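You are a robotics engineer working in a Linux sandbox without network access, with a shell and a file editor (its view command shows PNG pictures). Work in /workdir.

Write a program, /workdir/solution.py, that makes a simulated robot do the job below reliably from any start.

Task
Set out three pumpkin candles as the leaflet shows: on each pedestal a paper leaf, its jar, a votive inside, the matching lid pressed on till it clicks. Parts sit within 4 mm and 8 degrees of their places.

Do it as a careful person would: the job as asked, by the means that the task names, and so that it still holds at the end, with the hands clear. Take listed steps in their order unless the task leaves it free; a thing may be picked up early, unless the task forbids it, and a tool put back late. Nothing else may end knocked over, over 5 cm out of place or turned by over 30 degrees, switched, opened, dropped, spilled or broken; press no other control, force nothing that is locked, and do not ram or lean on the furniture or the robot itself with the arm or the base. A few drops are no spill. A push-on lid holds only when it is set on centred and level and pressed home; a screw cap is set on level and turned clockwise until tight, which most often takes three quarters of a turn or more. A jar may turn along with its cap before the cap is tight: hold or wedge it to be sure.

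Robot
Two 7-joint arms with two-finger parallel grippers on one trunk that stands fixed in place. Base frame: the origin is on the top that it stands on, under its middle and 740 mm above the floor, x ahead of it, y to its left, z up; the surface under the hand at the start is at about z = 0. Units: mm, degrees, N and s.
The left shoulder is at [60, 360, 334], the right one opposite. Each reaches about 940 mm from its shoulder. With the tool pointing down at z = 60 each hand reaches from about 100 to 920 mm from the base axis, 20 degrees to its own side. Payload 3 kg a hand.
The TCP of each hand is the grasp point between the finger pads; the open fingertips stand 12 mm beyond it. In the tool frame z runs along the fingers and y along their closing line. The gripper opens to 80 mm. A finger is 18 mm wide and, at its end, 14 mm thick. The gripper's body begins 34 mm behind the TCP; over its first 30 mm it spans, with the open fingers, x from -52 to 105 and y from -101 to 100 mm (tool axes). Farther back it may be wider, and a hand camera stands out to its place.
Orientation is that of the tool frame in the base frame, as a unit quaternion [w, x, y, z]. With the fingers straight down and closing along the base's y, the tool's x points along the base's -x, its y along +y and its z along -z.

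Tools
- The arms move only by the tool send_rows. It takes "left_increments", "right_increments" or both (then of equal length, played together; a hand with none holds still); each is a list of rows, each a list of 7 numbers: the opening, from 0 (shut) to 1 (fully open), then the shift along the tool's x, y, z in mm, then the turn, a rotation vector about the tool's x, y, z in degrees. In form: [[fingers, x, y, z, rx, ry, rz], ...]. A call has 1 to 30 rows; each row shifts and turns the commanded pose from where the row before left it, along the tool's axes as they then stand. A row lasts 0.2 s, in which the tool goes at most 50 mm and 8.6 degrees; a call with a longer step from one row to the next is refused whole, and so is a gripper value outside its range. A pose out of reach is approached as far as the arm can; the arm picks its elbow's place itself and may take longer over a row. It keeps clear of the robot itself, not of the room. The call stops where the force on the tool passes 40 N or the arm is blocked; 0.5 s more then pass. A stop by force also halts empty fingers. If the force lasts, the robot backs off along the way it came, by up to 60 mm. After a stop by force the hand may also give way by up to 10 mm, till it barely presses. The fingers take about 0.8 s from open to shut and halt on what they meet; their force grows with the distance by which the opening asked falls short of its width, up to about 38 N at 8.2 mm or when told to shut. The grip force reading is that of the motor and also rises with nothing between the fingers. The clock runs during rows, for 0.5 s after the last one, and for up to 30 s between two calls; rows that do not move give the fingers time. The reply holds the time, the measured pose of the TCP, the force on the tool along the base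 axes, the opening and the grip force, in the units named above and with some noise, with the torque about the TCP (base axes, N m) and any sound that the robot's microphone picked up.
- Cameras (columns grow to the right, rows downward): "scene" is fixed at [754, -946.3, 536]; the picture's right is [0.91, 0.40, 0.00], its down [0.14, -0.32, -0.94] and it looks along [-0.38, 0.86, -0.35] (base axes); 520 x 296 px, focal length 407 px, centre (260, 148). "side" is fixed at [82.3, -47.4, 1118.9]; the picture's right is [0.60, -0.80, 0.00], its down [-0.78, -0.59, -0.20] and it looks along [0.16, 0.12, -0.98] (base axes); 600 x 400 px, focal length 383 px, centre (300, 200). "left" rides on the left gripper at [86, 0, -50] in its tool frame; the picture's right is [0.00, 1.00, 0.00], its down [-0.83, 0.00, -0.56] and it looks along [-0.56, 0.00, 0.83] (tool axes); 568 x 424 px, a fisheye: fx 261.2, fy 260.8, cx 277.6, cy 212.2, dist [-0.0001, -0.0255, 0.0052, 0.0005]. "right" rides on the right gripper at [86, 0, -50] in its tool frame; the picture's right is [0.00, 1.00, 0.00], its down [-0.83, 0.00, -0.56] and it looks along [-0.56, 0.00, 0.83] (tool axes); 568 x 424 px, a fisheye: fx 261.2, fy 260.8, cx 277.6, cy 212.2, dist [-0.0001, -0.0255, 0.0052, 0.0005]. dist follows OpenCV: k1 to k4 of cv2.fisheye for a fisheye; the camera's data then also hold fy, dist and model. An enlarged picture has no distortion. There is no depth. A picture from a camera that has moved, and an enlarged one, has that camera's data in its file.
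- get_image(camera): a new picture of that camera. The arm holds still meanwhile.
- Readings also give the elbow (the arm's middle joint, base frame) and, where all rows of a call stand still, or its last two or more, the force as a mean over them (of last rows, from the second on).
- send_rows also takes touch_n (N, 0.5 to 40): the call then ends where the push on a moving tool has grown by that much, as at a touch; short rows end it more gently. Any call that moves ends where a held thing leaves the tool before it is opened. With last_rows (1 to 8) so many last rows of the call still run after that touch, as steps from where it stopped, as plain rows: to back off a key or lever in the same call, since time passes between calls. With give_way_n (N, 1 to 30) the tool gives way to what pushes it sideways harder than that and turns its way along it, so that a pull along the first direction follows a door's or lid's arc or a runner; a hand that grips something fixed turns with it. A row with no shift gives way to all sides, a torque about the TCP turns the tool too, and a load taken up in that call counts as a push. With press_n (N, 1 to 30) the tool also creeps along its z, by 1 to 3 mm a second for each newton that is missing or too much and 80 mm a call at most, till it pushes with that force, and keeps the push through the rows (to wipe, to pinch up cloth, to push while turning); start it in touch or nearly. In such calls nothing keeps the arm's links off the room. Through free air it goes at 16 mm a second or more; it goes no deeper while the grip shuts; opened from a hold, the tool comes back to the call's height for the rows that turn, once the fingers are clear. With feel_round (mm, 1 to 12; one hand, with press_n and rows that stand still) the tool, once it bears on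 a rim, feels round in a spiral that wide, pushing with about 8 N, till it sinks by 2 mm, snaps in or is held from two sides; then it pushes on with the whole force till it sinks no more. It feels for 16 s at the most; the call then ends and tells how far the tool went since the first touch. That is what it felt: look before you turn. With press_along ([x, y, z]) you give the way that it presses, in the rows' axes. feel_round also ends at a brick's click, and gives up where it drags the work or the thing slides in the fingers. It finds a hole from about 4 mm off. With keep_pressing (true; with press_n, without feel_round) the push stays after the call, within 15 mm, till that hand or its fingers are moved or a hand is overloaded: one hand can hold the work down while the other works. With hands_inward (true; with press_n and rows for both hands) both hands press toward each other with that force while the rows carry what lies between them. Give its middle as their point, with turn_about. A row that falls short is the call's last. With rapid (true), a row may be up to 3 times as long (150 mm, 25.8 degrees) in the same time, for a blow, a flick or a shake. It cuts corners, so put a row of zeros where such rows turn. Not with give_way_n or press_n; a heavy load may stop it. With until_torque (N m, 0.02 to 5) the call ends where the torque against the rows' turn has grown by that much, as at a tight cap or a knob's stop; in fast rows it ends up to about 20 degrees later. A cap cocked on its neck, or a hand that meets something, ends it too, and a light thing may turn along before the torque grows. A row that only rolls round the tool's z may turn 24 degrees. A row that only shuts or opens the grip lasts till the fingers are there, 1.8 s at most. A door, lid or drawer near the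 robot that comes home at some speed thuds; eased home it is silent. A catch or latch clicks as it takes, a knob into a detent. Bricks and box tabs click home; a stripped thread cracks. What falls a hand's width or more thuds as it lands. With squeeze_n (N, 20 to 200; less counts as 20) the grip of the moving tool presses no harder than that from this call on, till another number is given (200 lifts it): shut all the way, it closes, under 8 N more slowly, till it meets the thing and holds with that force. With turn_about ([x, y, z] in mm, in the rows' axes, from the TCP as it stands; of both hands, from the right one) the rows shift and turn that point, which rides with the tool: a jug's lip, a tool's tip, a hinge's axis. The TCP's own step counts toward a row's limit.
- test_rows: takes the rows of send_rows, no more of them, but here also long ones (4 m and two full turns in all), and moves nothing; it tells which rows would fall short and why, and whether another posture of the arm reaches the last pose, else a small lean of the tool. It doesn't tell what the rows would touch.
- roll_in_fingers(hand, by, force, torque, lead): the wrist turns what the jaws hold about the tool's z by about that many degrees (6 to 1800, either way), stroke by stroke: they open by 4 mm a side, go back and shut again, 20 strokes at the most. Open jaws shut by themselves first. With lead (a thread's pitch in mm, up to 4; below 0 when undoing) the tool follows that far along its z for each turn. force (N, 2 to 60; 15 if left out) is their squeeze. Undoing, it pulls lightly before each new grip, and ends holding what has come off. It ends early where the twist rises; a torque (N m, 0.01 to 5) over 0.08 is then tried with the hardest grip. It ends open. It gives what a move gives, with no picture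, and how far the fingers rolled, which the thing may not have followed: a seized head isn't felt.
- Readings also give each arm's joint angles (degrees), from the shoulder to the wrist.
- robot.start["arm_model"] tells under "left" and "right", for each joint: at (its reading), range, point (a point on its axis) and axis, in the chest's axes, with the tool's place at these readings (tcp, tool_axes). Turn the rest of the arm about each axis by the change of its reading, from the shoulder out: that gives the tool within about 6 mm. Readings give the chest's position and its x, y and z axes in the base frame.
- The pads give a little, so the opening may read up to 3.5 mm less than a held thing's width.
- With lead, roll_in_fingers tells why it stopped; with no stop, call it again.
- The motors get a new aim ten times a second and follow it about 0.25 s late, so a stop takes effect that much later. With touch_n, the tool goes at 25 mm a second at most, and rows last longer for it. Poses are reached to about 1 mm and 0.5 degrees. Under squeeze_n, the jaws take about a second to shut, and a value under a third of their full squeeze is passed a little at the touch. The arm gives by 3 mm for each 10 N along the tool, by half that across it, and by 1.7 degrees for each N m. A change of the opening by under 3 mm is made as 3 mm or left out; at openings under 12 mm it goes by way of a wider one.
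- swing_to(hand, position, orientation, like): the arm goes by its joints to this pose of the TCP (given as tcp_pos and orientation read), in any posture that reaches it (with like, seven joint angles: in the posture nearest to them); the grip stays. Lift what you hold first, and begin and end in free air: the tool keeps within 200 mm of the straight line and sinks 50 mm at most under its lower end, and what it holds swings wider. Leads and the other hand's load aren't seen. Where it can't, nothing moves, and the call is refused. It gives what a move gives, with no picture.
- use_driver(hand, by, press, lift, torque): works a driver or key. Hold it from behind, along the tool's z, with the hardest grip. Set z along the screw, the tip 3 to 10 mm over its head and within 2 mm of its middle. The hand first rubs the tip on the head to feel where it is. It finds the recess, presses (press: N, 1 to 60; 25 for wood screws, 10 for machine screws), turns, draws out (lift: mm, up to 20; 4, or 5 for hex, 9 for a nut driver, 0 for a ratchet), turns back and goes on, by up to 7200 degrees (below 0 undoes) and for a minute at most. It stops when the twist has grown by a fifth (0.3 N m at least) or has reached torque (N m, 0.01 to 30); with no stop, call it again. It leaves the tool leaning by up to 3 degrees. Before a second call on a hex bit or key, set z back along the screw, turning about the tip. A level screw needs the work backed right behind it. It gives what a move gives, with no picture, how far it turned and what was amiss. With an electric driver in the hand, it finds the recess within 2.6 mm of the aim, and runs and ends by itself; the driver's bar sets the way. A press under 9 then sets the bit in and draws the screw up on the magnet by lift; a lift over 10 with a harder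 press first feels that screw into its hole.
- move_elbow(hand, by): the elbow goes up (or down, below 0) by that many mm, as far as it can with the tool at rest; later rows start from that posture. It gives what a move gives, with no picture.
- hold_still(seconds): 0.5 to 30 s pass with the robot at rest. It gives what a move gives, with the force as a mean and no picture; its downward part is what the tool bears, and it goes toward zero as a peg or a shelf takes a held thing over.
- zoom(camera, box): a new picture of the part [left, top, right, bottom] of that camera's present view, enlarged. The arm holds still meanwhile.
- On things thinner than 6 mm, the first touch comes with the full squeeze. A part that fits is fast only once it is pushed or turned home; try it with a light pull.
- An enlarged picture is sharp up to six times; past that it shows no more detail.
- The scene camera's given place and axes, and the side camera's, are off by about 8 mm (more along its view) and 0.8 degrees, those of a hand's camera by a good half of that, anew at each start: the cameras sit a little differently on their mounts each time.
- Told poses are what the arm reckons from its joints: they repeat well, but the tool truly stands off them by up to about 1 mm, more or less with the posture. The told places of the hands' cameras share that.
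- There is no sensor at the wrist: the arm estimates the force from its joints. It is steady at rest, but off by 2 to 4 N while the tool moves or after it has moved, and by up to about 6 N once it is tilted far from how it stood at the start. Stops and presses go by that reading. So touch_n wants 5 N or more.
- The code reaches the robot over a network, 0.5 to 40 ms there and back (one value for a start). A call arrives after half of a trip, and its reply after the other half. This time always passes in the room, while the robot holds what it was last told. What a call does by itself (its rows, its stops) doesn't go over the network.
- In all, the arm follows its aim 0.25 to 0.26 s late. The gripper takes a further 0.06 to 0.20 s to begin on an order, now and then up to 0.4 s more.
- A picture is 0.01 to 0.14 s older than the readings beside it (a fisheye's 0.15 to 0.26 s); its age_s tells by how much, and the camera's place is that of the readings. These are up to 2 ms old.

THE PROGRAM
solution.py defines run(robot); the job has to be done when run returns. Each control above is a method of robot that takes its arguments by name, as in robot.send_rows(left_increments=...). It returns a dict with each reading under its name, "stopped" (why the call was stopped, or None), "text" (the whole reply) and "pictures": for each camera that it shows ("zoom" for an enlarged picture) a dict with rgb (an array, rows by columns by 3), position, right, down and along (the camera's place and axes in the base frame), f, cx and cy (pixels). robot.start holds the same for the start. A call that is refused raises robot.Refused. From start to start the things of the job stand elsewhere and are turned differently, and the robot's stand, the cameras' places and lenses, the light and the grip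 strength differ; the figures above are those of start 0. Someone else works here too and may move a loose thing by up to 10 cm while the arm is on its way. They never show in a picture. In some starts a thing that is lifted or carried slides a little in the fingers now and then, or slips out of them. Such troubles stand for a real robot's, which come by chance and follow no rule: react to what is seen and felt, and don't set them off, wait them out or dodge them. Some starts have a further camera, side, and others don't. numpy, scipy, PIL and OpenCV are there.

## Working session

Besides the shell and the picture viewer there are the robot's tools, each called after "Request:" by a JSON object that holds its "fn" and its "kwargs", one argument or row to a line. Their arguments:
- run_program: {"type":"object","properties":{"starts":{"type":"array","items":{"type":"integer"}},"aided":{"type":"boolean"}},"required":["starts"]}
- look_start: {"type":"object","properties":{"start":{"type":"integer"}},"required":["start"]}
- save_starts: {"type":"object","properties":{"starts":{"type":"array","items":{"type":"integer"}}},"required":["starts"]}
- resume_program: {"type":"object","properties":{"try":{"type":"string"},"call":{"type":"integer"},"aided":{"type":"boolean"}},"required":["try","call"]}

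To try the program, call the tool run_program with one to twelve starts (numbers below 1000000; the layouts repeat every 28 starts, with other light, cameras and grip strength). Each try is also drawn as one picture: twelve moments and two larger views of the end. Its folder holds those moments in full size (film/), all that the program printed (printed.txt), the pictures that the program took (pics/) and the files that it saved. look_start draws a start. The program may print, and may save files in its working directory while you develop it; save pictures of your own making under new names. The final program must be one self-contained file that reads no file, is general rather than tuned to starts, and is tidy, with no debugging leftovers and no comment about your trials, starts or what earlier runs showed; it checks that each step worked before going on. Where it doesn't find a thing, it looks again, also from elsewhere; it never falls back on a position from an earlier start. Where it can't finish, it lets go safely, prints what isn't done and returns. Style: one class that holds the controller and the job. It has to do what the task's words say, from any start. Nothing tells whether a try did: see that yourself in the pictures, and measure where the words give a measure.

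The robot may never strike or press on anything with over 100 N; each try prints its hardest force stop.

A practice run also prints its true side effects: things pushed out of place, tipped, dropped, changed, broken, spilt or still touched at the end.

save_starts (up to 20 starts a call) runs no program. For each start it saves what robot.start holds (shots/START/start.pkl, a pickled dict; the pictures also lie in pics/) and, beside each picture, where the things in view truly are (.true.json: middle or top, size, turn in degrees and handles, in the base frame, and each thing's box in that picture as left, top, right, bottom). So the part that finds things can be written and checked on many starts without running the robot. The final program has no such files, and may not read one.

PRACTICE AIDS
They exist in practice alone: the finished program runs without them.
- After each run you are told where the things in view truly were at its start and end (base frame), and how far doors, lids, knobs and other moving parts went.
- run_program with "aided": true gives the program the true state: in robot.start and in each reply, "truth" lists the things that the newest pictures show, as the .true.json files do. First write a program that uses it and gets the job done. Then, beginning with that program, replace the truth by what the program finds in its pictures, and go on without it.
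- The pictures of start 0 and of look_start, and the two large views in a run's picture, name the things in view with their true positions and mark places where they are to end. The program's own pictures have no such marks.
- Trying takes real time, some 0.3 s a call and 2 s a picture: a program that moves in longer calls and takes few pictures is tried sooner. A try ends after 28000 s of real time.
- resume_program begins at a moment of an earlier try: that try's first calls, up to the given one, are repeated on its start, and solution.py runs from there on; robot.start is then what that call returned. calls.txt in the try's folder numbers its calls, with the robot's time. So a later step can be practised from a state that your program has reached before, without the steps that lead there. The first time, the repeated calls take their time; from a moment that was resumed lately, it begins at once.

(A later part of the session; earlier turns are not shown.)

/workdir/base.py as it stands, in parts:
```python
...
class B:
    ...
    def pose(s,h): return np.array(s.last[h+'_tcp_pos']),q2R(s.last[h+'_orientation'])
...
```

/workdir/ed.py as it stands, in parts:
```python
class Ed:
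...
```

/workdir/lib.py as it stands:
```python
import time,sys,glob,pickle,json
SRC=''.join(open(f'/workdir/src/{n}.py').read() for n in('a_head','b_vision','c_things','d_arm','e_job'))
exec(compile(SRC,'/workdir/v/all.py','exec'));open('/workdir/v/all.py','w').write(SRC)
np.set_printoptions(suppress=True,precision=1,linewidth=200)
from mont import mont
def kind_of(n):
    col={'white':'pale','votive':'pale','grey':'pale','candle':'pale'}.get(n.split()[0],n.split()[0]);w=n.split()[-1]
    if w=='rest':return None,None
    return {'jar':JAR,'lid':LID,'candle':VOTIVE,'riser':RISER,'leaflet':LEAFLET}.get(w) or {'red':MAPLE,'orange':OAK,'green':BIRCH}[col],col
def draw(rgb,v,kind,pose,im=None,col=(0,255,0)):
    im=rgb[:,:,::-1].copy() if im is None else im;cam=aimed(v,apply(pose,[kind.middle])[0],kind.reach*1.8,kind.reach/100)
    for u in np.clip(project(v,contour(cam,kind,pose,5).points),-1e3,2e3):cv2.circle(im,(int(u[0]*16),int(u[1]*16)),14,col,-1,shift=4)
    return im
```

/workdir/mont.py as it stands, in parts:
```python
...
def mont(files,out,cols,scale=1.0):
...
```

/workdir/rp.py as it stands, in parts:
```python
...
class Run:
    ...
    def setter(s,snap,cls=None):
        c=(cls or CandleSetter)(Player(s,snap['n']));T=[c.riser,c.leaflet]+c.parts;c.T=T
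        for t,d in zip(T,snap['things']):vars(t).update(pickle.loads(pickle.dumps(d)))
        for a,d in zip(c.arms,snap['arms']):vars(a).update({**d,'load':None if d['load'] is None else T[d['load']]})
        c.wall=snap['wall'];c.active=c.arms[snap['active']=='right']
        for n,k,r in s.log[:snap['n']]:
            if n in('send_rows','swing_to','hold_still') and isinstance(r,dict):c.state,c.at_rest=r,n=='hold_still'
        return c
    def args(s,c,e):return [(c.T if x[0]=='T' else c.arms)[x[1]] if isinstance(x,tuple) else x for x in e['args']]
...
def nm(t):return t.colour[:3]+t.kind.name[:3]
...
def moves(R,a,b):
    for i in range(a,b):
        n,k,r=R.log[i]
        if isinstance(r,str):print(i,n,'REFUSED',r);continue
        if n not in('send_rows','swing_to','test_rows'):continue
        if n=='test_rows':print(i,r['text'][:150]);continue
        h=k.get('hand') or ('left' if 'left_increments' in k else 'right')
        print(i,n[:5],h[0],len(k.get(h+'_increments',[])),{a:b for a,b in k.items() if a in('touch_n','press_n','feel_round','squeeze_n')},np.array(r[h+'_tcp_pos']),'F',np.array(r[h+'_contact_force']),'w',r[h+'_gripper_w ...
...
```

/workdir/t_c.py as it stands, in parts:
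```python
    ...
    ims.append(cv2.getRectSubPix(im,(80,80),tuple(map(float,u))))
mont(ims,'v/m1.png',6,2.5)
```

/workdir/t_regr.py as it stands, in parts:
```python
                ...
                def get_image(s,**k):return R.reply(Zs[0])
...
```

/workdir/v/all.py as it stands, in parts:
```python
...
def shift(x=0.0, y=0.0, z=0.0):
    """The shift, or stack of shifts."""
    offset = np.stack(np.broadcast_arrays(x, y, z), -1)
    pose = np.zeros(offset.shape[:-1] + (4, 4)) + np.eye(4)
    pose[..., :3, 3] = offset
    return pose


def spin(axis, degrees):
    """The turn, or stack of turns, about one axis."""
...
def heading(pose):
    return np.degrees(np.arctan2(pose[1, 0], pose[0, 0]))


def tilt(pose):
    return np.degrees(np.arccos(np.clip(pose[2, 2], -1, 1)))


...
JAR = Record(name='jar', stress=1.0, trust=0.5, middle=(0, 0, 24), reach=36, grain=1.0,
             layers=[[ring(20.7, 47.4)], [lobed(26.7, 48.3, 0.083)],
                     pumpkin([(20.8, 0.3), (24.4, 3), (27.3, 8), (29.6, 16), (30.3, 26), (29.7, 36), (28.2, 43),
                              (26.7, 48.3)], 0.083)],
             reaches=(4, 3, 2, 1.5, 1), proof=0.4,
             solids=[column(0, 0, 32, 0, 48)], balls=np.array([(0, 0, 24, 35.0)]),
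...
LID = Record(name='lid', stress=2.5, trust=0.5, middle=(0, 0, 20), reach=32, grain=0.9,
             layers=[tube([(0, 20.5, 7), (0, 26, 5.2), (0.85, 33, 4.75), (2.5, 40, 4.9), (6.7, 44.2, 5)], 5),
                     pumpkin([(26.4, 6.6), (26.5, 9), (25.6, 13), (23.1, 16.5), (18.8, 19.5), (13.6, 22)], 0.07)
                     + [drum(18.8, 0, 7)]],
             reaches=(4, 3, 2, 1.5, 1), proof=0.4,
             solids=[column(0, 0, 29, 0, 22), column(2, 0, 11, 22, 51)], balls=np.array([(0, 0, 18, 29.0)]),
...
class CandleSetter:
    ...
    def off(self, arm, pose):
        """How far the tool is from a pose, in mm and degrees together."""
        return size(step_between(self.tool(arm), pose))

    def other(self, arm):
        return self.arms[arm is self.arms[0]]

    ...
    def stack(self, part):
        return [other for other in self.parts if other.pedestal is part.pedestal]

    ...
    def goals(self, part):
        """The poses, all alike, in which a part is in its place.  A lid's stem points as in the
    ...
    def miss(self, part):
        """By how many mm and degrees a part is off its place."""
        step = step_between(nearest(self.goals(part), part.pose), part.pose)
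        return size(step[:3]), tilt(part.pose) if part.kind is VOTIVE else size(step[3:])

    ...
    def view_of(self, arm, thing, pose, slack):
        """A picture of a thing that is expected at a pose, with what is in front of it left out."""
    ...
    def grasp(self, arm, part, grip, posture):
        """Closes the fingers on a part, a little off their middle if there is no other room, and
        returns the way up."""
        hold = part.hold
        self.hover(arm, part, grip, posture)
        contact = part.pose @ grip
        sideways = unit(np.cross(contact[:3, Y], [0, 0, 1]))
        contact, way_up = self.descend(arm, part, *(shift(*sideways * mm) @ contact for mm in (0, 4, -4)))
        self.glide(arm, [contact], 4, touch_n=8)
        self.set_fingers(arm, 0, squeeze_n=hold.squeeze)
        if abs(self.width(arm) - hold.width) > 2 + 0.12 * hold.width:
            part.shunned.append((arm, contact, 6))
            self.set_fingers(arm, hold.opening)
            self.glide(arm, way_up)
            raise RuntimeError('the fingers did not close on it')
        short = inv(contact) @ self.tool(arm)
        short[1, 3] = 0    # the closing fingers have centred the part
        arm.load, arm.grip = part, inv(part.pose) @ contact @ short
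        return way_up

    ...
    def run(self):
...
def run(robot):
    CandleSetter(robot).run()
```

```bash
cd /workdir && for s in 2037 2038 2040 2033; do echo == $s; cat runs/049_start$s*/printed.txt; done; cat > /tmp/a.py <<'EOF'
from rp import *
ims=[]
for s in (2037,2038,2040):
    R=Run(f'runs/049_start{s}')
    ev=sorted(R.events,key=lambda e:(e['after']['n'],-e['before']['n']))
    bad=[e for e in ev if e['name']=='pick' and 'did not close' in e.get('error','')]
    for b in bad:
        n0,n1=b['before']['n'],b['after']['n']
        print(s,n0,n1);moves(R,n0,n1)
        fs=[e for e in ev if e['name']=='find_at' and e['after']['n']>=n0][:2]
        for e in fs:
            c=R.setter(e['before']);a=R.args(c,e);part=a[1]
            v=c.view_of(a[0],part,a[2],a[3]);p=e.get('result')
            print(e['after']['n'],nm(part),a[2][:3,3],None if p is None else p[:3,3], 'time',c.state['time_s'])
            im=draw(c.robot.last['rgb'],v,part.kind,a[2] if p is None else p)
            im=cv2.resize(im,(400,400));cv2.putText(im,f"{s}:{e['after']['n']}",(5,20),0,.7,(255,255,255),2)
            ims.append(im)
        for e in ev:
            if e['name']=='scan' and e['after']['n']>n1:
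                c=R.setter(e['after'])
                for t,bb in zip(c.T,e['before']['things']):
                    if bb['pose'] is None and t.pose is not None:print('  refound',e['after']['n'],nm(t),t.pose[:3,3],tilt(t.pose))
mont(ims,'v/m1.png',2)
EOF
python /tmp/a.py
```

```text
== 2037
votive for the blue jar: the fingers did not close on it
votive for the blue jar: the votive for the blue jar is not where it was
All three candles are set out.
== 2038
blue jar: the fingers did not close on it
blue jar: the blue jar is not where it was
All three candles are set out.
== 2040
red leaf: it has slid in the fingers
votive for the white jar: the fingers did not close on it
votive for the white jar: the votive for the white jar is not where it was
white jar: it sits 3.0 mm and 5 degrees off
All three candles are set out.
== 2033
white lid: it slipped out of the fingers
white lid: it lies otherwise than it seemed
orange jar: it sits 2.8 mm and 0 degrees off
All three candles are set out.
2037 265 276
265 send_ l 1 {} [352.2  20.4 232.9] F [ 0.8 -0.7 -1.8] w 63.9  
266 swing l 0 {} [ 235.6 -160.   121. ] F [ 1.9  1.3 -1.3] w 63.9  
269 every row is in reach
270 send_ l 3 {'touch_n': 12} [ 239.7 -146.1   62.8] F [ 2.2  0.1 -0.1] w 63.9  
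271 send_ l 2 {'touch_n': 8} [ 239.6 -146.4   40.1] F [ 1.6  0.2 -0.4] w 63.9  
272 send_ l 2 {'touch_n': 8} [ 239.7 -146.    33.1] F [ 1.6 -0.3  0.1] w 63.9  
273 send_ l 1 {'squeeze_n': 20} [ 239.7 -146.    32.8] F [ 1.3 -0.2  0.2] w 0.0  
274 send_ l 1 {} [ 239.7 -145.9   32.7] F [ 1.3 -0.3  0.2] w 63.9  
275 send_ l 6 {} [ 232.6 -160.5  121.5] F [ 2.2 -0.6 -1.4] w 63.9  
265 palvot [364.7  42.2  62.9] [365.1  43.   62.9] time 349.4
269 palvot [ 240.7 -144.4   -0. ] [ 239.5 -145.7   -0. ] time 353.9
  refound 285 palvot [ 311.7 -168.5   -0. ] 0.08555070762739057
2038 242 253
242 send_ r 1 {} [335.3 -58.  235.3] F [-1.1 -0.6 -1.1] w 80.0  
243 swing r 0 {} [108.   93.  122.4] F [-1.1 -0.8 -0.8] w 80.0  
246 every row is in reach
247 send_ r 4 {'touch_n': 12} [110.   93.2  62. ] F [-2. -1.  1.] w 80.0  
248 send_ r 2 {'touch_n': 8} [110.1  93.3  39.3] F [-1.4 -0.2 -0.7] w 80.0  
249 send_ r 2 {'touch_n': 8} [109.6  93.2  31.6] F [-1.1 -1.3  0.5] w 80.0  
250 send_ r 1 {'squeeze_n': 20} [109.5  93.2  31.6] F [-1.2 -1.3  0.5] w 0.0  
251 send_ r 1 {} [109.5  93.2  31.6] F [-1.1 -1.4  0.5] w 80.0  
252 send_ r 6 {} [109.9  92.7 121.5] F [-1.2  0.5 -0.4] w 80.0  
242 grelea [344.4 -81.5  55.6] [345.4 -81.   55.6] time 316.9
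246 blujar [108.1  93.3  -0. ] [109.8  93.5  -0. ] time 321.9
  refound 264 blujar [80.1 52.4 -0. ] 0.008630218405118618
2040 214 227
214 swing l 0 {} [347.6 360.9 670.2] F [ 1.3  1.1 -0.5] w 79.4  
215 send_ r 1 {} [ 347.8 -359.9  670. ] F [ 1.  -0.2 -0.5] w 63.3  
216 swing r 0 {} [ 520.3 -266.2  395.7] F [0.6 0.  0.1] w 63.3  
217 swing r 0 {} [ 445.9 -193.9  121. ] F [-1.8 -0.1 -0.4] w 63.3  
220 every row is in reach
221 send_ r 4 {'touch_n': 12} [ 446.2 -194.8   61.7] F [0.7 0.2 0.6] w 63.3  
222 send_ r 2 {'touch_n': 8} [ 446.5 -195.    38.7] F [-0.3  0.5  0.1] w 63.3  
223 send_ r 2 {'touch_n': 8} [ 446.6 -194.7   31.2] F [ 0.8  1.3 -1. ] w 63.3  
224 send_ r 1 {'squeeze_n': 20} [ 446.5 -194.6   31. ] F [ 0.7  1.5 -1. ] w 0.0  
225 send_ r 1 {} [ 446.4 -194.7   31. ] F [ 0.6  1.6 -1. ] w 63.7  
226 send_ r 6 {} [ 446.2 -194.5  121.7] F [ 0.   0.8 -1.4] w 63.7  
214 oralea [319.  168.   74.9] [319.5 168.5  74.9] time 274.5
220 palvot [ 445.8 -194.1   -0. ] [ 446.2 -194.8   -0.1] time 283.9
  refound 235 palvot [ 494.7 -168.9   -0.1] 0.027442675196970988
```

View /workdir/v/m1.png

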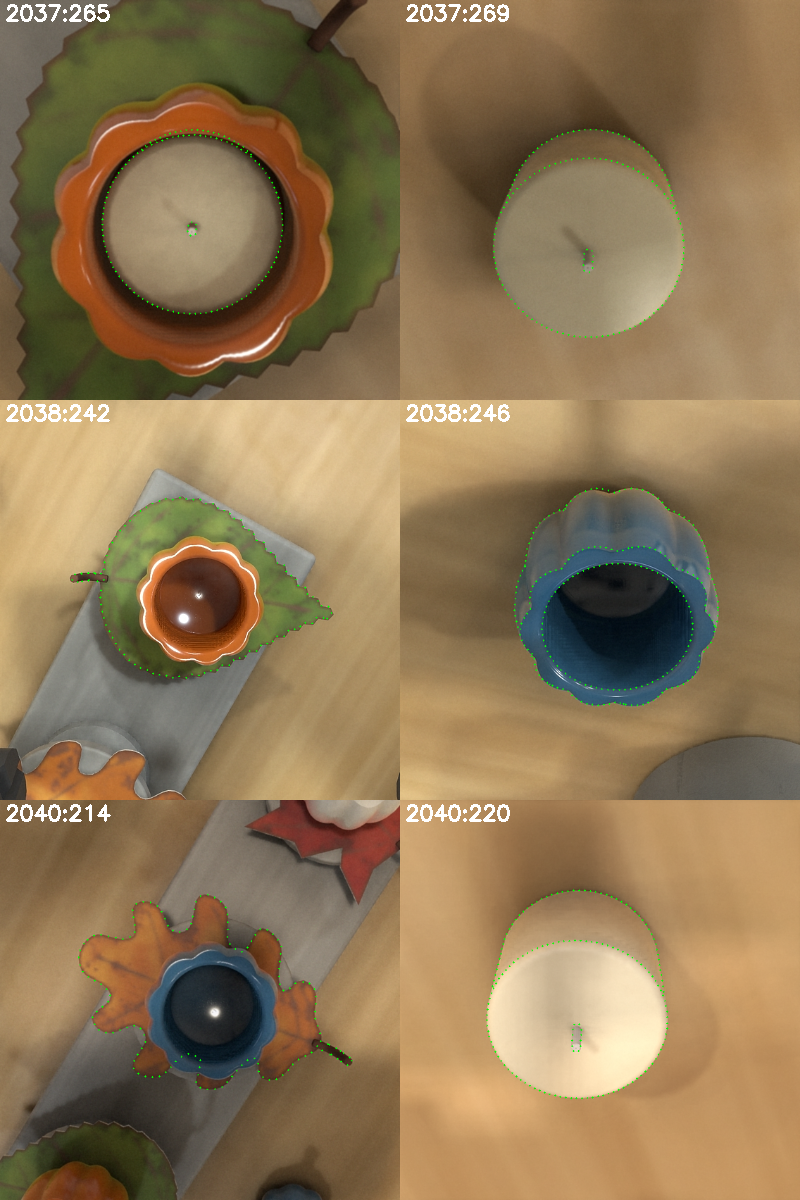

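```bash
cd /workdir && cat t_lidyaw.py; ls runs/049_start2033*/; cat > /tmp/a.py <<'EOF'
from rp import *
rows=[]
for d in sorted(glob.glob('runs/04[0-9]_*')):
    if not os.path.exists(d+'/log.pkl'):continue
    R=Run(d)
    js=[e for e in R.events if e['name']=='judge']
    if not js:continue
    e=max(js,key=lambda e:e['after']['n'])
    T=e['after']['things'];ris=T[0]['pose']
    out=[]
    for k in range(3):
        j,l=T[2+3+k]['pose'],T[2+9+k]['pose']
        if j is None or l is None:continue
        jy=(heading(inv(ris)@j)+18)%36-18;ly=heading(inv(ris)@l)
        out.append((round(jy,1),round(ly,1)));rows.append((jy,ly))
    print(os.path.basename(d),[tuple(map(float,o)) for o in out])
r=np.array(rows);print(np.percentile(np.abs(r),[50,90,97],axis=0))
EOF
python /tmp/a.py
```

```text
from rp import *
for d in sorted(sum((glob.glob(f'runs/{a}*') for a in sys.argv[1:]),[])):
    if not os.path.exists(d+'/log.pkl'):continue
    R=Run(d);out=[]
    for e in R.events:
        if e['name']=='find_at' and e['args'][1][1]>=11 and e.get('result') is not None:
            P=e['result'];ris=e['before']['things'][0]['pose']
            if P[2,3]>60: out.append(f"{(heading(P)-heading(ris)+180)%360-180:.0f}")
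            else:
                dd=(heading(P)-heading(e['args'][2])+180)%360-180
                if abs(dd)>15: out.append(f"[hover {dd:.0f} at {P[:2,3].round()}]")
    print(d[5:],' '.join(out))
calls.txt
film
film.png
log.pkl
pics
printed.txt
solution.py
040_start1410 [(-0.4, -1.6), (0.1, -1.6), (-1.1, 1.2)]
040_start1411 [(0.2, 0.2), (0.0, -0.5), (-0.6, -0.5)]
040_start1412 [(0.9, 2.0), (-0.4, 1.2), (-0.3, 0.1)]
040_start1413 [(-0.8, 2.7), (1.3, 0.2), (0.1, 0.2)]
040_start1414 [(-0.2, -3.2), (-0.2, 0.5), (-0.3, -0.1)]
040_start1415 [(-0.5, 0.8), (0.2, 1.7), (-0.2, 2.1)]
040_start1416 [(0.7, -0.5), (0.4, -0.4), (0.8, -0.0)]
040_start1417 [(0.4, 5.5), (-3.1, -12.3), (-0.6, 2.3)]
040_start1418 [(-0.6, 1.0), (0.3, -0.1), (0.8, -0.0)]
043_start1307 [(-1.1, -1.1), (3.3, 0.5), (1.1, 0.7)]
043_start1316 [(0.2, 0.9), (1.8, 0.3), (1.9, 1.9)]
043_start1320 [(0.2, 1.8), (0.5, 0.2), (0.9, 0.0)]
044_start1419 [(-0.8, -0.9), (1.1, -0.2), (-1.0, 0.7)]
044_start1420 [(-0.4, 1.5), (-0.2, 0.1), (3.4, -0.3)]
044_start1421 [(-0.0, 1.2), (2.4, 0.1), (0.3, -0.3)]
044_start1422 [(-0.7, 0.2), (0.5, -1.0), (0.9, 1.3)]
044_start1423 [(0.7, 2.5), (-1.2, -1.0), (-1.9, -1.3)]
044_start1424 [(-1.4, 2.3), (2.1, 0.3), (0.3, -1.1)]
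044_start1425 [(-0.1, 1.0), (0.2, -0.5), (0.4, 0.8)]
044_start1426 [(0.0, 2.1), (-0.1, 0.9), (-0.1, 0.6)]
044_start1427 [(0.0, 6.5), (0.8, 0.1), (1.2, -0.3)]
046_start2024 [(0.5, -2.2), (2.5, 0.6), (2.0, 1.9)]
046_start2026 [(-1.9, -75.6), (1.5, 142.7), (0.4, -15.0)]
046_start2027 [(2.5, 1.2), (-0.1, -0.2), (-1.9, 0.1)]
047_start2028 [(0.0, -0.8), (-5.3, 49.0), (-0.7, -1.0)]
047_start2029 [(0.0, 4.5), (-0.0, -1.0), (0.3, -2.2)]
047_start2030 [(0.0, -1.8), (-6.4, -165.6), (0.5, 0.6)]
048_start2028 [(0.0, -1.4), (-0.0, -1.4), (0.4, -1.4)]
048_start2031 [(-0.0, 0.8), (-0.0, 0.5), (1.0, -0.4)]
049_start2032 [(-0.0, -1.6), (3.8, 0.5), (4.8, 0.3)]
049_start2033 [(0.9, -4.3), (0.0, -0.1), (-0.2, 1.8)]
049_start2034 [(-0.7, -0.3), (0.6, 0.2), (0.2, -0.8)]
049_start2035 [(-0.9, 0.2), (1.8, -1.3), (-0.7, 1.4)]
049_start2036 [(0.0, 1.1), (0.1, -0.5), (1.0, -0.2)]
049_start2037 [(0.2, 1.1), (-0.0, 0.2), (0.5, -0.0)]
049_start2038 [(-0.6, -0.2), (1.5, -1.8), (3.6, 0.6)]
049_start2039 [(0.6, 4.8), (-2.9, -1.4), (-0.4, 0.2)]
049_start2040 [(0.0, -0.7), (3.9, 1.2), (-0.0, 0.8)]
049_start2041 [(2.1, 0.6), (-0.0, 52.2), (0.0, 0.4)]
049_start2042 [(-0.3, 1.7), (0.4, 0.2), (0.1, -0.6)]
049_start2043 [(-0.3, 5.6), (-1.3, -0.2), (1.1, 1.2)]
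[[ 0.5  0.9]
 [ 2.3  4.1]
 [ 3.8 50.1]]
```

```bash
cd /workdir && cat ed.py && cat > /tmp/x.py <<'EOF'
from ed import Ed
with Ed('e_job') as r:
    r("""            return goal @ (JAR if part.tries > 6 else LID).turns""",
      """            return goal @ (JAR if part.tries > (10 if part is lid else 16) else LID).turns""")
    r('''        """Where a part is set down: in its place, but a leaf that would touch an arm's base there
        is shifted and turned as little as keeps it off."""
        if part.level:
''','''        """Where a part is set down: in its place, but a leaf that would touch an arm's base there
        is shifted and turned as little as keeps it off, and a jar shares with its lid the twist
        that there is between them."""
        _, jar, _, lid = self.stack(part)
        if part is jar and lid.mounted:
            return self.goals(part) @ spin(Z, heading(inv(lid.pose) @ jar.pose) / 2)
        if part.level:
''')
    r("""                off, turned = self.miss(other)
""","""                off, turned = self.miss(other)
                if other is jar and lid.mounted:
                    turned = max(turned, self.miss(lid)[1])
""")
    r("""                    other.misses += 1
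""","""                    other.misses += turned < 30
""")
    r("""        part.hold = part.kind.hold
        choice = self.plan""","""        if part is lid and lid.pose[2, 3] > 50:
            aside = True    # on a jar it may sit askew; on the table it settles level
        part.hold = part.kind.hold
        choice = self.plan""")
EOF
python /tmp/x.py; cat mk.py mkdev.py dev_tail.py s_doubt.py
```

```text
class Ed:
    def __init__(s,n):s.p=f'/workdir/src/{n}.py';s.s=open(s.p).read()
    def __enter__(s):return s
    def __exit__(s,t,*a):
        if t is None:open(s.p,'w').write(s.s)
    def __call__(s,a,b):
        assert s.s.count(a)>=1,a
        s.s=s.s.replace(a,b,1)
    def span(s,a,b,new):
        i=s.s.index(a);j=s.s.index(b,i);s.s=s.s[:i]+new+s.s[j:]
import sys
src=''.join(open(f'/workdir/src/{n}.py').read() for n in('a_head','b_vision','c_things','d_arm','e_job'))
if sys.argv[1:]!=['final']:src+=open('/workdir/dev_tail.py').read()
open('/workdir/solution.py','w').write(src);compile(src,'solution.py','exec')
"""solution.py = src + dev logging + a custom scenario (file defines scenario(c, tap))"""
import sys
src=''.join(open(f'/workdir/src/{n}.py').read() for n in('a_head','b_vision','c_things','d_arm','e_job'))
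tail=open('/workdir/dev_tail.py').read().replace('CandleSetter(tap).run()','scenario(CandleSetter(tap), tap)')
src+=tail+'\nARGS='+repr(sys.argv[2:])+'\n'+open(sys.argv[1]).read()
open('/workdir/solution.py','w').write(src);compile(src,'solution.py','exec')


import pickle, time, traceback, copy
class Tap:
    def __init__(s, robot):
        s.robot, s.start, s.Refused = robot, robot.start, robot.Refused; s.log = []; s.keep('start', {}, robot.start)
    def keep(s, name, k, r):
        s.log.append((name, k, {**r, 'pictures': {c: {a: b for a, b in p.items() if a != 'rgb'} for c, p in r.get('pictures', {}).items()}} if isinstance(r, dict) else str(r)))
    def __getattr__(s, name):
        def call(**k):
            try: r = getattr(s.robot, name)(**k)
            except s.Refused as e: s.keep(name, k, e); raise
            s.keep(name, k, r); return r
        return call
EVENTS = []
def snap(c):
    T = [c.riser, c.leaflet] + c.parts
    ix = lambda t: next((i for i, o in enumerate(T) if o is t), None)
    return copy.deepcopy(dict(n=len(c.robot.log), cpu=time.process_time(), wall=c.wall, active=c.active.name,
        things=[{k: v for k, v in vars(t).items() if k not in ('kind', 'pedestal', 'shunned', 'hold', 'rests')} for t in T],
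        arms=[{**{k: v for k, v in vars(a).items() if k not in ('lens', 'load')}, 'load': ix(a.load)} for a in c.arms]))
def traced(name):
    f = getattr(CandleSetter, name)
    def g(c, *a, **k):
        T = [c.riser, c.leaflet] + c.parts
        def enc(x):
            for i, o in enumerate(T):
                if o is x: return ('T', i)
            for i, o in enumerate(c.arms):
                if o is x: return ('A', i)
            return copy.deepcopy(x) if isinstance(x, (np.ndarray, int, float, str)) else None
        e = dict(name=name, args=[enc(x) for x in a], kw={n: enc(x) for n, x in k.items()}, before=snap(c)); EVENTS.append(e)
        try: r = f(c, *a, **k); e['result'] = enc(r); return r
        except RuntimeError as x: e['error'] = str(x); raise
        finally: e['after'] = snap(c)
    setattr(CandleSetter, name, g)
for _n in ('find_at', 'measure_grip', 'measure_support', 'calibrate', 'scan', 'find_fixtures', 'advance', 'pick', 'place', 'descend', 'press', 'plan', 'plan_rescue', 'see_riser', 'seek', 'drag', 'judge', 'inspect', 'nudge', 'check'):
    if hasattr(CandleSetter, _n): traced(_n)
def run(robot):
    tap = Tap(robot)
    try:
        CandleSetter(tap).run()
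        if 'truth' in robot.start:
            for cam in ('scene', 'left', 'right'): tap.get_image(camera=cam)
    except Exception: print(traceback.format_exc()[-900:])
    finally: pickle.dump((tap.log, EVENTS), open('log.pkl', 'wb'))
CandleSetter.go_over = lambda c, arm, part, contact, posture: c.travel(arm, posture)
def scenario(c, tap):
    rng = np.random.default_rng(int(abs(tap.start['left_tcp_pos'][0]) * 10))
    aims, find_at, descend = c.aims, c.find_at, c.descend
    P = c.parts; turn = {id(P[9]): 36, id(P[10]): -72}
    c.aims = lambda part: aims(part) @ spin(Z, turn.get(id(part), 0))
    fails = {id(P[8]): 1, id(P[11]): 3}
    def fa(arm, part, pose, slack, level=False):
        if arm.load and fails.get(id(arm.load), 0): fails[id(arm.load)] -= 1; return None
        return find_at(arm, part, pose, slack, level)
    c.find_at = fa
    drops = {id(P[k + rng.integers(3)]) for k in (0, 3, 6, 9)}
    def de(arm, part, *contacts):
        if arm.load and id(part) in drops and contacts[0][2, 3] > 60:
            drops.discard(id(part)); way = approach(contacts[0]); h = rng.uniform(8, 30)
            c.glide(arm, [way[2], shift(*rng.uniform(-3, 3, 2), h) @ contacts[0]]); c.set_fingers(arm, part.hold.opening); tool = c.tool(arm)
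            arm.load = None; c.glide(arm, [way[2], way[0]]); c.doubt(part, tool @ inv(arm.grip)); raise RuntimeError(f'DROPPED from {h:.0f}')
        return descend(arm, part, *contacts)
    c.descend = de
    c.run()
    for cam in ('scene', 'left', 'right'): tap.get_image(camera=cam)
```

```bash
cd /workdir && cat > s_cock.py <<'EOF'
def scenario(c, tap):
    rng = np.random.default_rng(int(abs(tap.start['left_tcp_pos'][0]) * 10))
    aims, press = c.aims, c.press
    a, b, d = [c.parts[9 + k] for k in rng.permutation(3)]
    state = dict(cock=2); ang = rng.uniform(0, 360)
    def am(part):
        if part is a and state['cock']: return aims(part) @ spin(Z, ang) @ shift(6, 0, 2) @ spin(Z, -ang)
        if part is b: return aims(part) @ spin(Z, 11)
        if part is d: return aims(part) @ spin(Z, 175)
        return aims(part)
    def pr(arm):
        if arm.load is a and state['cock']: state['cock'] -= 1
        press(arm)
    c.aims, c.press = am, pr
    print('cock', a.colour, 'twist', b.colour, 'round', d.colour)
    c.run()
    for cam in ('scene', 'left', 'right'): tap.get_image(camera=cam)
EOF
python mkdev.py s_cock.py
```

```text
(no output)
```

Request:
{"fn": "run_program", "kwargs": {
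  "starts": [2044,2045,2046]
}}

```text
start 2044: the program ran to its end; ended at 735 s after 582 calls; force stops 0; side effects: none; picture: runs/050_start2044/film.png
truly, at the start (base frame, mm): grey candle riser middle [307.0, 115.0, 38.0], turned -82.0 degrees; red maple paper leaf middle [457.0, 587.0, 25.0], turned 130.0 degrees; white pumpkin jar middle [160.0, 246.0, 24.0], turned 56.0 degrees; votive candle middle [123.0, 124.0, 19.0], turned 7.0 degrees; orange oak paper leaf middle [88.0, 584.0, 23.0], turned 135.0 degrees; blue pumpkin jar middle [526.0, -145.0, 24.0], turned 133.0 degrees; votive candle middle [156.0, -117.0, 19.0], turned -82.0 degrees; green birch paper leaf middle [210.0, 399.0, 14.0], turned -90.0 degrees; orange pumpkin jar middle [430.0, 440.0, 24.0], turned 61.0 degrees; votive candle middle [296.0, -121.0, 19.0], turned 30.0 degrees; white jar lid middle [491.0, 211.0, 25.0], turned 132.0 degrees; blue jar lid middle [628.0, -141.0, 25.0], turned 16.0 degrees; orange jar lid middle [473.0, -10.0, 25.0], turned 5.0 degrees; candle leaflet middle [660.0, 176.0, 133.0], turned -94.0 degrees
truly, at the end (base frame, mm): grey candle riser middle [307.0, 115.0, 38.0], turned -82.0 degrees; red maple paper leaf middle [284.0, 248.0, 54.0], turned 173.0 degrees; white pumpkin jar middle [288.0, 249.0, 65.0], turned 135.0 degrees; votive candle middle [309.0, 116.0, 101.0], turned 168.0 degrees; orange oak paper leaf middle [306.0, 114.0, 89.0], turned -162.0 degrees; blue pumpkin jar middle [309.0, 114.0, 100.0], turned -7.0 degrees; votive candle middle [327.0, -19.0, 82.0], turned -50.0 degrees; green birch paper leaf middle [322.0, -22.0, 70.0], turned -152.0 degrees; orange pumpkin jar middle [327.0, -20.0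, 81.0], turned -14.0 degrees; votive candle middle [289.0, 247.0, 66.0], turned 71.0 degrees; white jar lid middle [288.0, 249.0, 107.0], turned -81.0 degrees; blue jar lid middle [309.0, 114.0, 142.0], turned -84.0 degrees; orange jar lid middle [327.0, -20.0, 123.0], turned -76.0 degrees
cock pale twist orange round blue
orange lid: the fingers did not close on it
orange lid: the orange lid is not where it was
orange jar: it sits 0.9 mm and 11 degrees off
orange jar: it sits 1.0 mm and 5 degrees off
blue jar: it sits 0.6 mm and 179 degrees off
blue jar: it sits 0.9 mm and 141 degrees off
blue jar: it sits 1.4 mm and 101 degrees off
blue jar: it sits 1.1 mm and 61 degrees off
blue jar: it sits 0.1 mm and 21 degrees off
All three candles are set out.

start 2045: the program ran to its end; ended at 728 s after 566 calls; force stops 0; side effects: none; picture: runs/050_start2045/film.png
truly, at the start (base frame, mm): grey candle riser middle [345.0, 130.0, 38.0], turned -90.0 degrees; red maple paper leaf middle [663.0, 466.0, 25.0], turned -126.0 degrees; white pumpkin jar middle [192.0, 102.0, 24.0], turned 104.0 degrees; votive candle middle [380.0, -149.0, 19.0], turned -17.0 degrees; orange oak paper leaf middle [227.0, 406.0, 14.0], turned -8.0 degrees; blue pumpkin jar middle [148.0, 222.0, 24.0], turned -103.0 degrees; votive candle middle [334.0, -244.0, 19.0], turned -124.0 degrees; green birch paper leaf middle [441.0, 549.0, 14.0], turned 156.0 degrees; orange pumpkin jar middle [485.0, 192.0, 24.0], turned 49.0 degrees; votive candle middle [163.0, -28.0, 19.0], turned 150.0 degrees; white jar lid middle [652.0, -217.0, 25.0], turned 86.0 degrees; blue jar lid middle [463.0, -2.0, 25.0], turned 159.0 degrees; orange jar lid middle [499.0, -95.0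, 25.0], turned 86.0 degrees; candle leaflet middle [674.0, 136.0, 133.0], turned -93.0 degrees; leaf rest middle [460.0, 457.0, 8.0], turned -88.0 degrees
truly, at the end (base frame, mm): grey candle riser middle [345.0, 130.0, 38.0], turned -90.0 degrees; red maple paper leaf middle [342.0, 266.0, 54.0], turned 165.0 degrees; white pumpkin jar middle [345.0, 264.0, 65.0], turned 22.0 degrees; votive candle middle [345.0, 265.0, 66.0], turned -153.0 degrees; orange oak paper leaf middle [345.0, 130.0, 89.0], turned -170.0 degrees; blue pumpkin jar middle [346.0, 130.0, 100.0], turned -95.0 degrees; votive candle middle [347.0, -4.0, 82.0], turned -96.0 degrees; green birch paper leaf middle [340.0, -6.0, 70.0], turned -161.0 degrees; orange pumpkin jar middle [347.0, -4.0, 81.0], turned 18.0 degrees; votive candle middle [346.0, 130.0, 101.0], turned 151.0 degrees; white jar lid middle [345.0, 264.0, 107.0], turned -91.0 degrees; blue jar lid middle [346.0, 130.0, 142.0], turned -84.0 degrees; orange jar lid middle [347.0, -4.0, 123.0], turned -88.0 degrees
cock orange twist blue round pale
red leaf: the red leaf is not where it was
white jar: it sits 1.2 mm and 179 degrees off
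white jar: it sits 0.7 mm and 139 degrees off
white jar: it sits 0.5 mm and 99 degrees off
white jar: it sits 0.6 mm and 59 degrees off
white jar: it sits 0.8 mm and 19 degrees off
blue jar: it sits 0.9 mm and 12 degrees off
blue jar: it sits 0.4 mm and 7 degrees off
All three candles are set out.

start 2046: the program ran to its end; ended at 820 s after 657 calls; force stops 0; side effects: none; picture: runs/050_start2046/film.png
truly, at the start (base frame, mm): grey candle riser middle [338.0, 177.0, 38.0], turned -91.0 degrees; red maple paper leaf middle [596.0, 542.0, 23.0], turned -9.0 degrees; white pumpkin jar middle [223.0, 429.0, 24.0], turned -88.0 degrees; votive candle middle [113.0, -4.0, 19.0], turned 142.0 degrees; orange oak paper leaf middle [321.0, 642.0, 22.0], turned -79.0 degrees; blue pumpkin jar middle [481.0, 179.0, 24.0], turned 172.0 degrees; votive candle middle [299.0, -81.0, 19.0], turned -73.0 degrees; green birch paper leaf middle [444.0, 521.0, 30.0], turned -106.0 degrees; orange pumpkin jar middle [93.0, 211.0, 24.0], turned 13.0 degrees; votive candle middle [434.0, -257.0, 19.0], turned -125.0 degrees; white jar lid middle [510.0, -146.0, 25.0], turned -160.0 degrees; blue jar lid middle [377.0, -120.0, 25.0], turned 44.0 degrees; orange jar lid middle [243.0, -198.0, 25.0], turned -51.0 degrees; candle leaflet middle [663.0, 213.0, 133.0], turned -88.0 degrees
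truly, at the end (base frame, mm): grey candle riser middle [338.0, 177.0, 38.0], turned -91.0 degrees; red maple paper leaf middle [336.0, 314.0, 54.0], turned 164.0 degrees; white pumpkin jar middle [341.0, 313.0, 65.0], turned -163.0 degrees; votive candle middle [342.0, 312.0, 66.0], turned 62.0 degrees; orange oak paper leaf middle [337.0, 178.0, 89.0], turned -171.0 degrees; blue pumpkin jar middle [338.0, 177.0, 100.0], turned 20.0 degrees; votive candle middle [333.0, 41.0, 82.0], turned -88.0 degrees; green birch paper leaf middle [329.0, 41.0, 70.0], turned -162.0 degrees; orange pumpkin jar middle [334.0, 43.0, 81.0], turned 48.0 degrees; votive candle middle [337.0, 177.0, 101.0], turned 119.0 degrees; white jar lid middle [341.0, 313.0, 107.0], turned -91.0 degrees; blue jar lid middle [337.0, 177.0, 142.0], turned -92.0 degrees; orange jar lid middle [334.0, 43.0, 123.0], turned -85.0 degrees
cock pale twist orange round blue
white lid: it did not click
white lid: it did not click
orange jar: it sits 1.3 mm and 11 degrees off
orange jar: it sits 0.2 mm and 6 degrees off
blue jar: it sits 0.9 mm and 180 degrees off
blue jar: it sits 0.3 mm and 140 degrees off
blue jar: it sits 1.2 mm and 100 degrees off
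blue jar: it sits 0.7 mm and 60 degrees off
blue jar: it sits 1.2 mm and 20 degrees off
white lid: it slipped out of the fingers
white jar: it sits 9.3 mm and 1 degrees off
All three candles are set out.
```

```bash
cd /workdir && rm -rf src_050 && cp -r src src_050 && python mk.py
```

```text
(no output)
```

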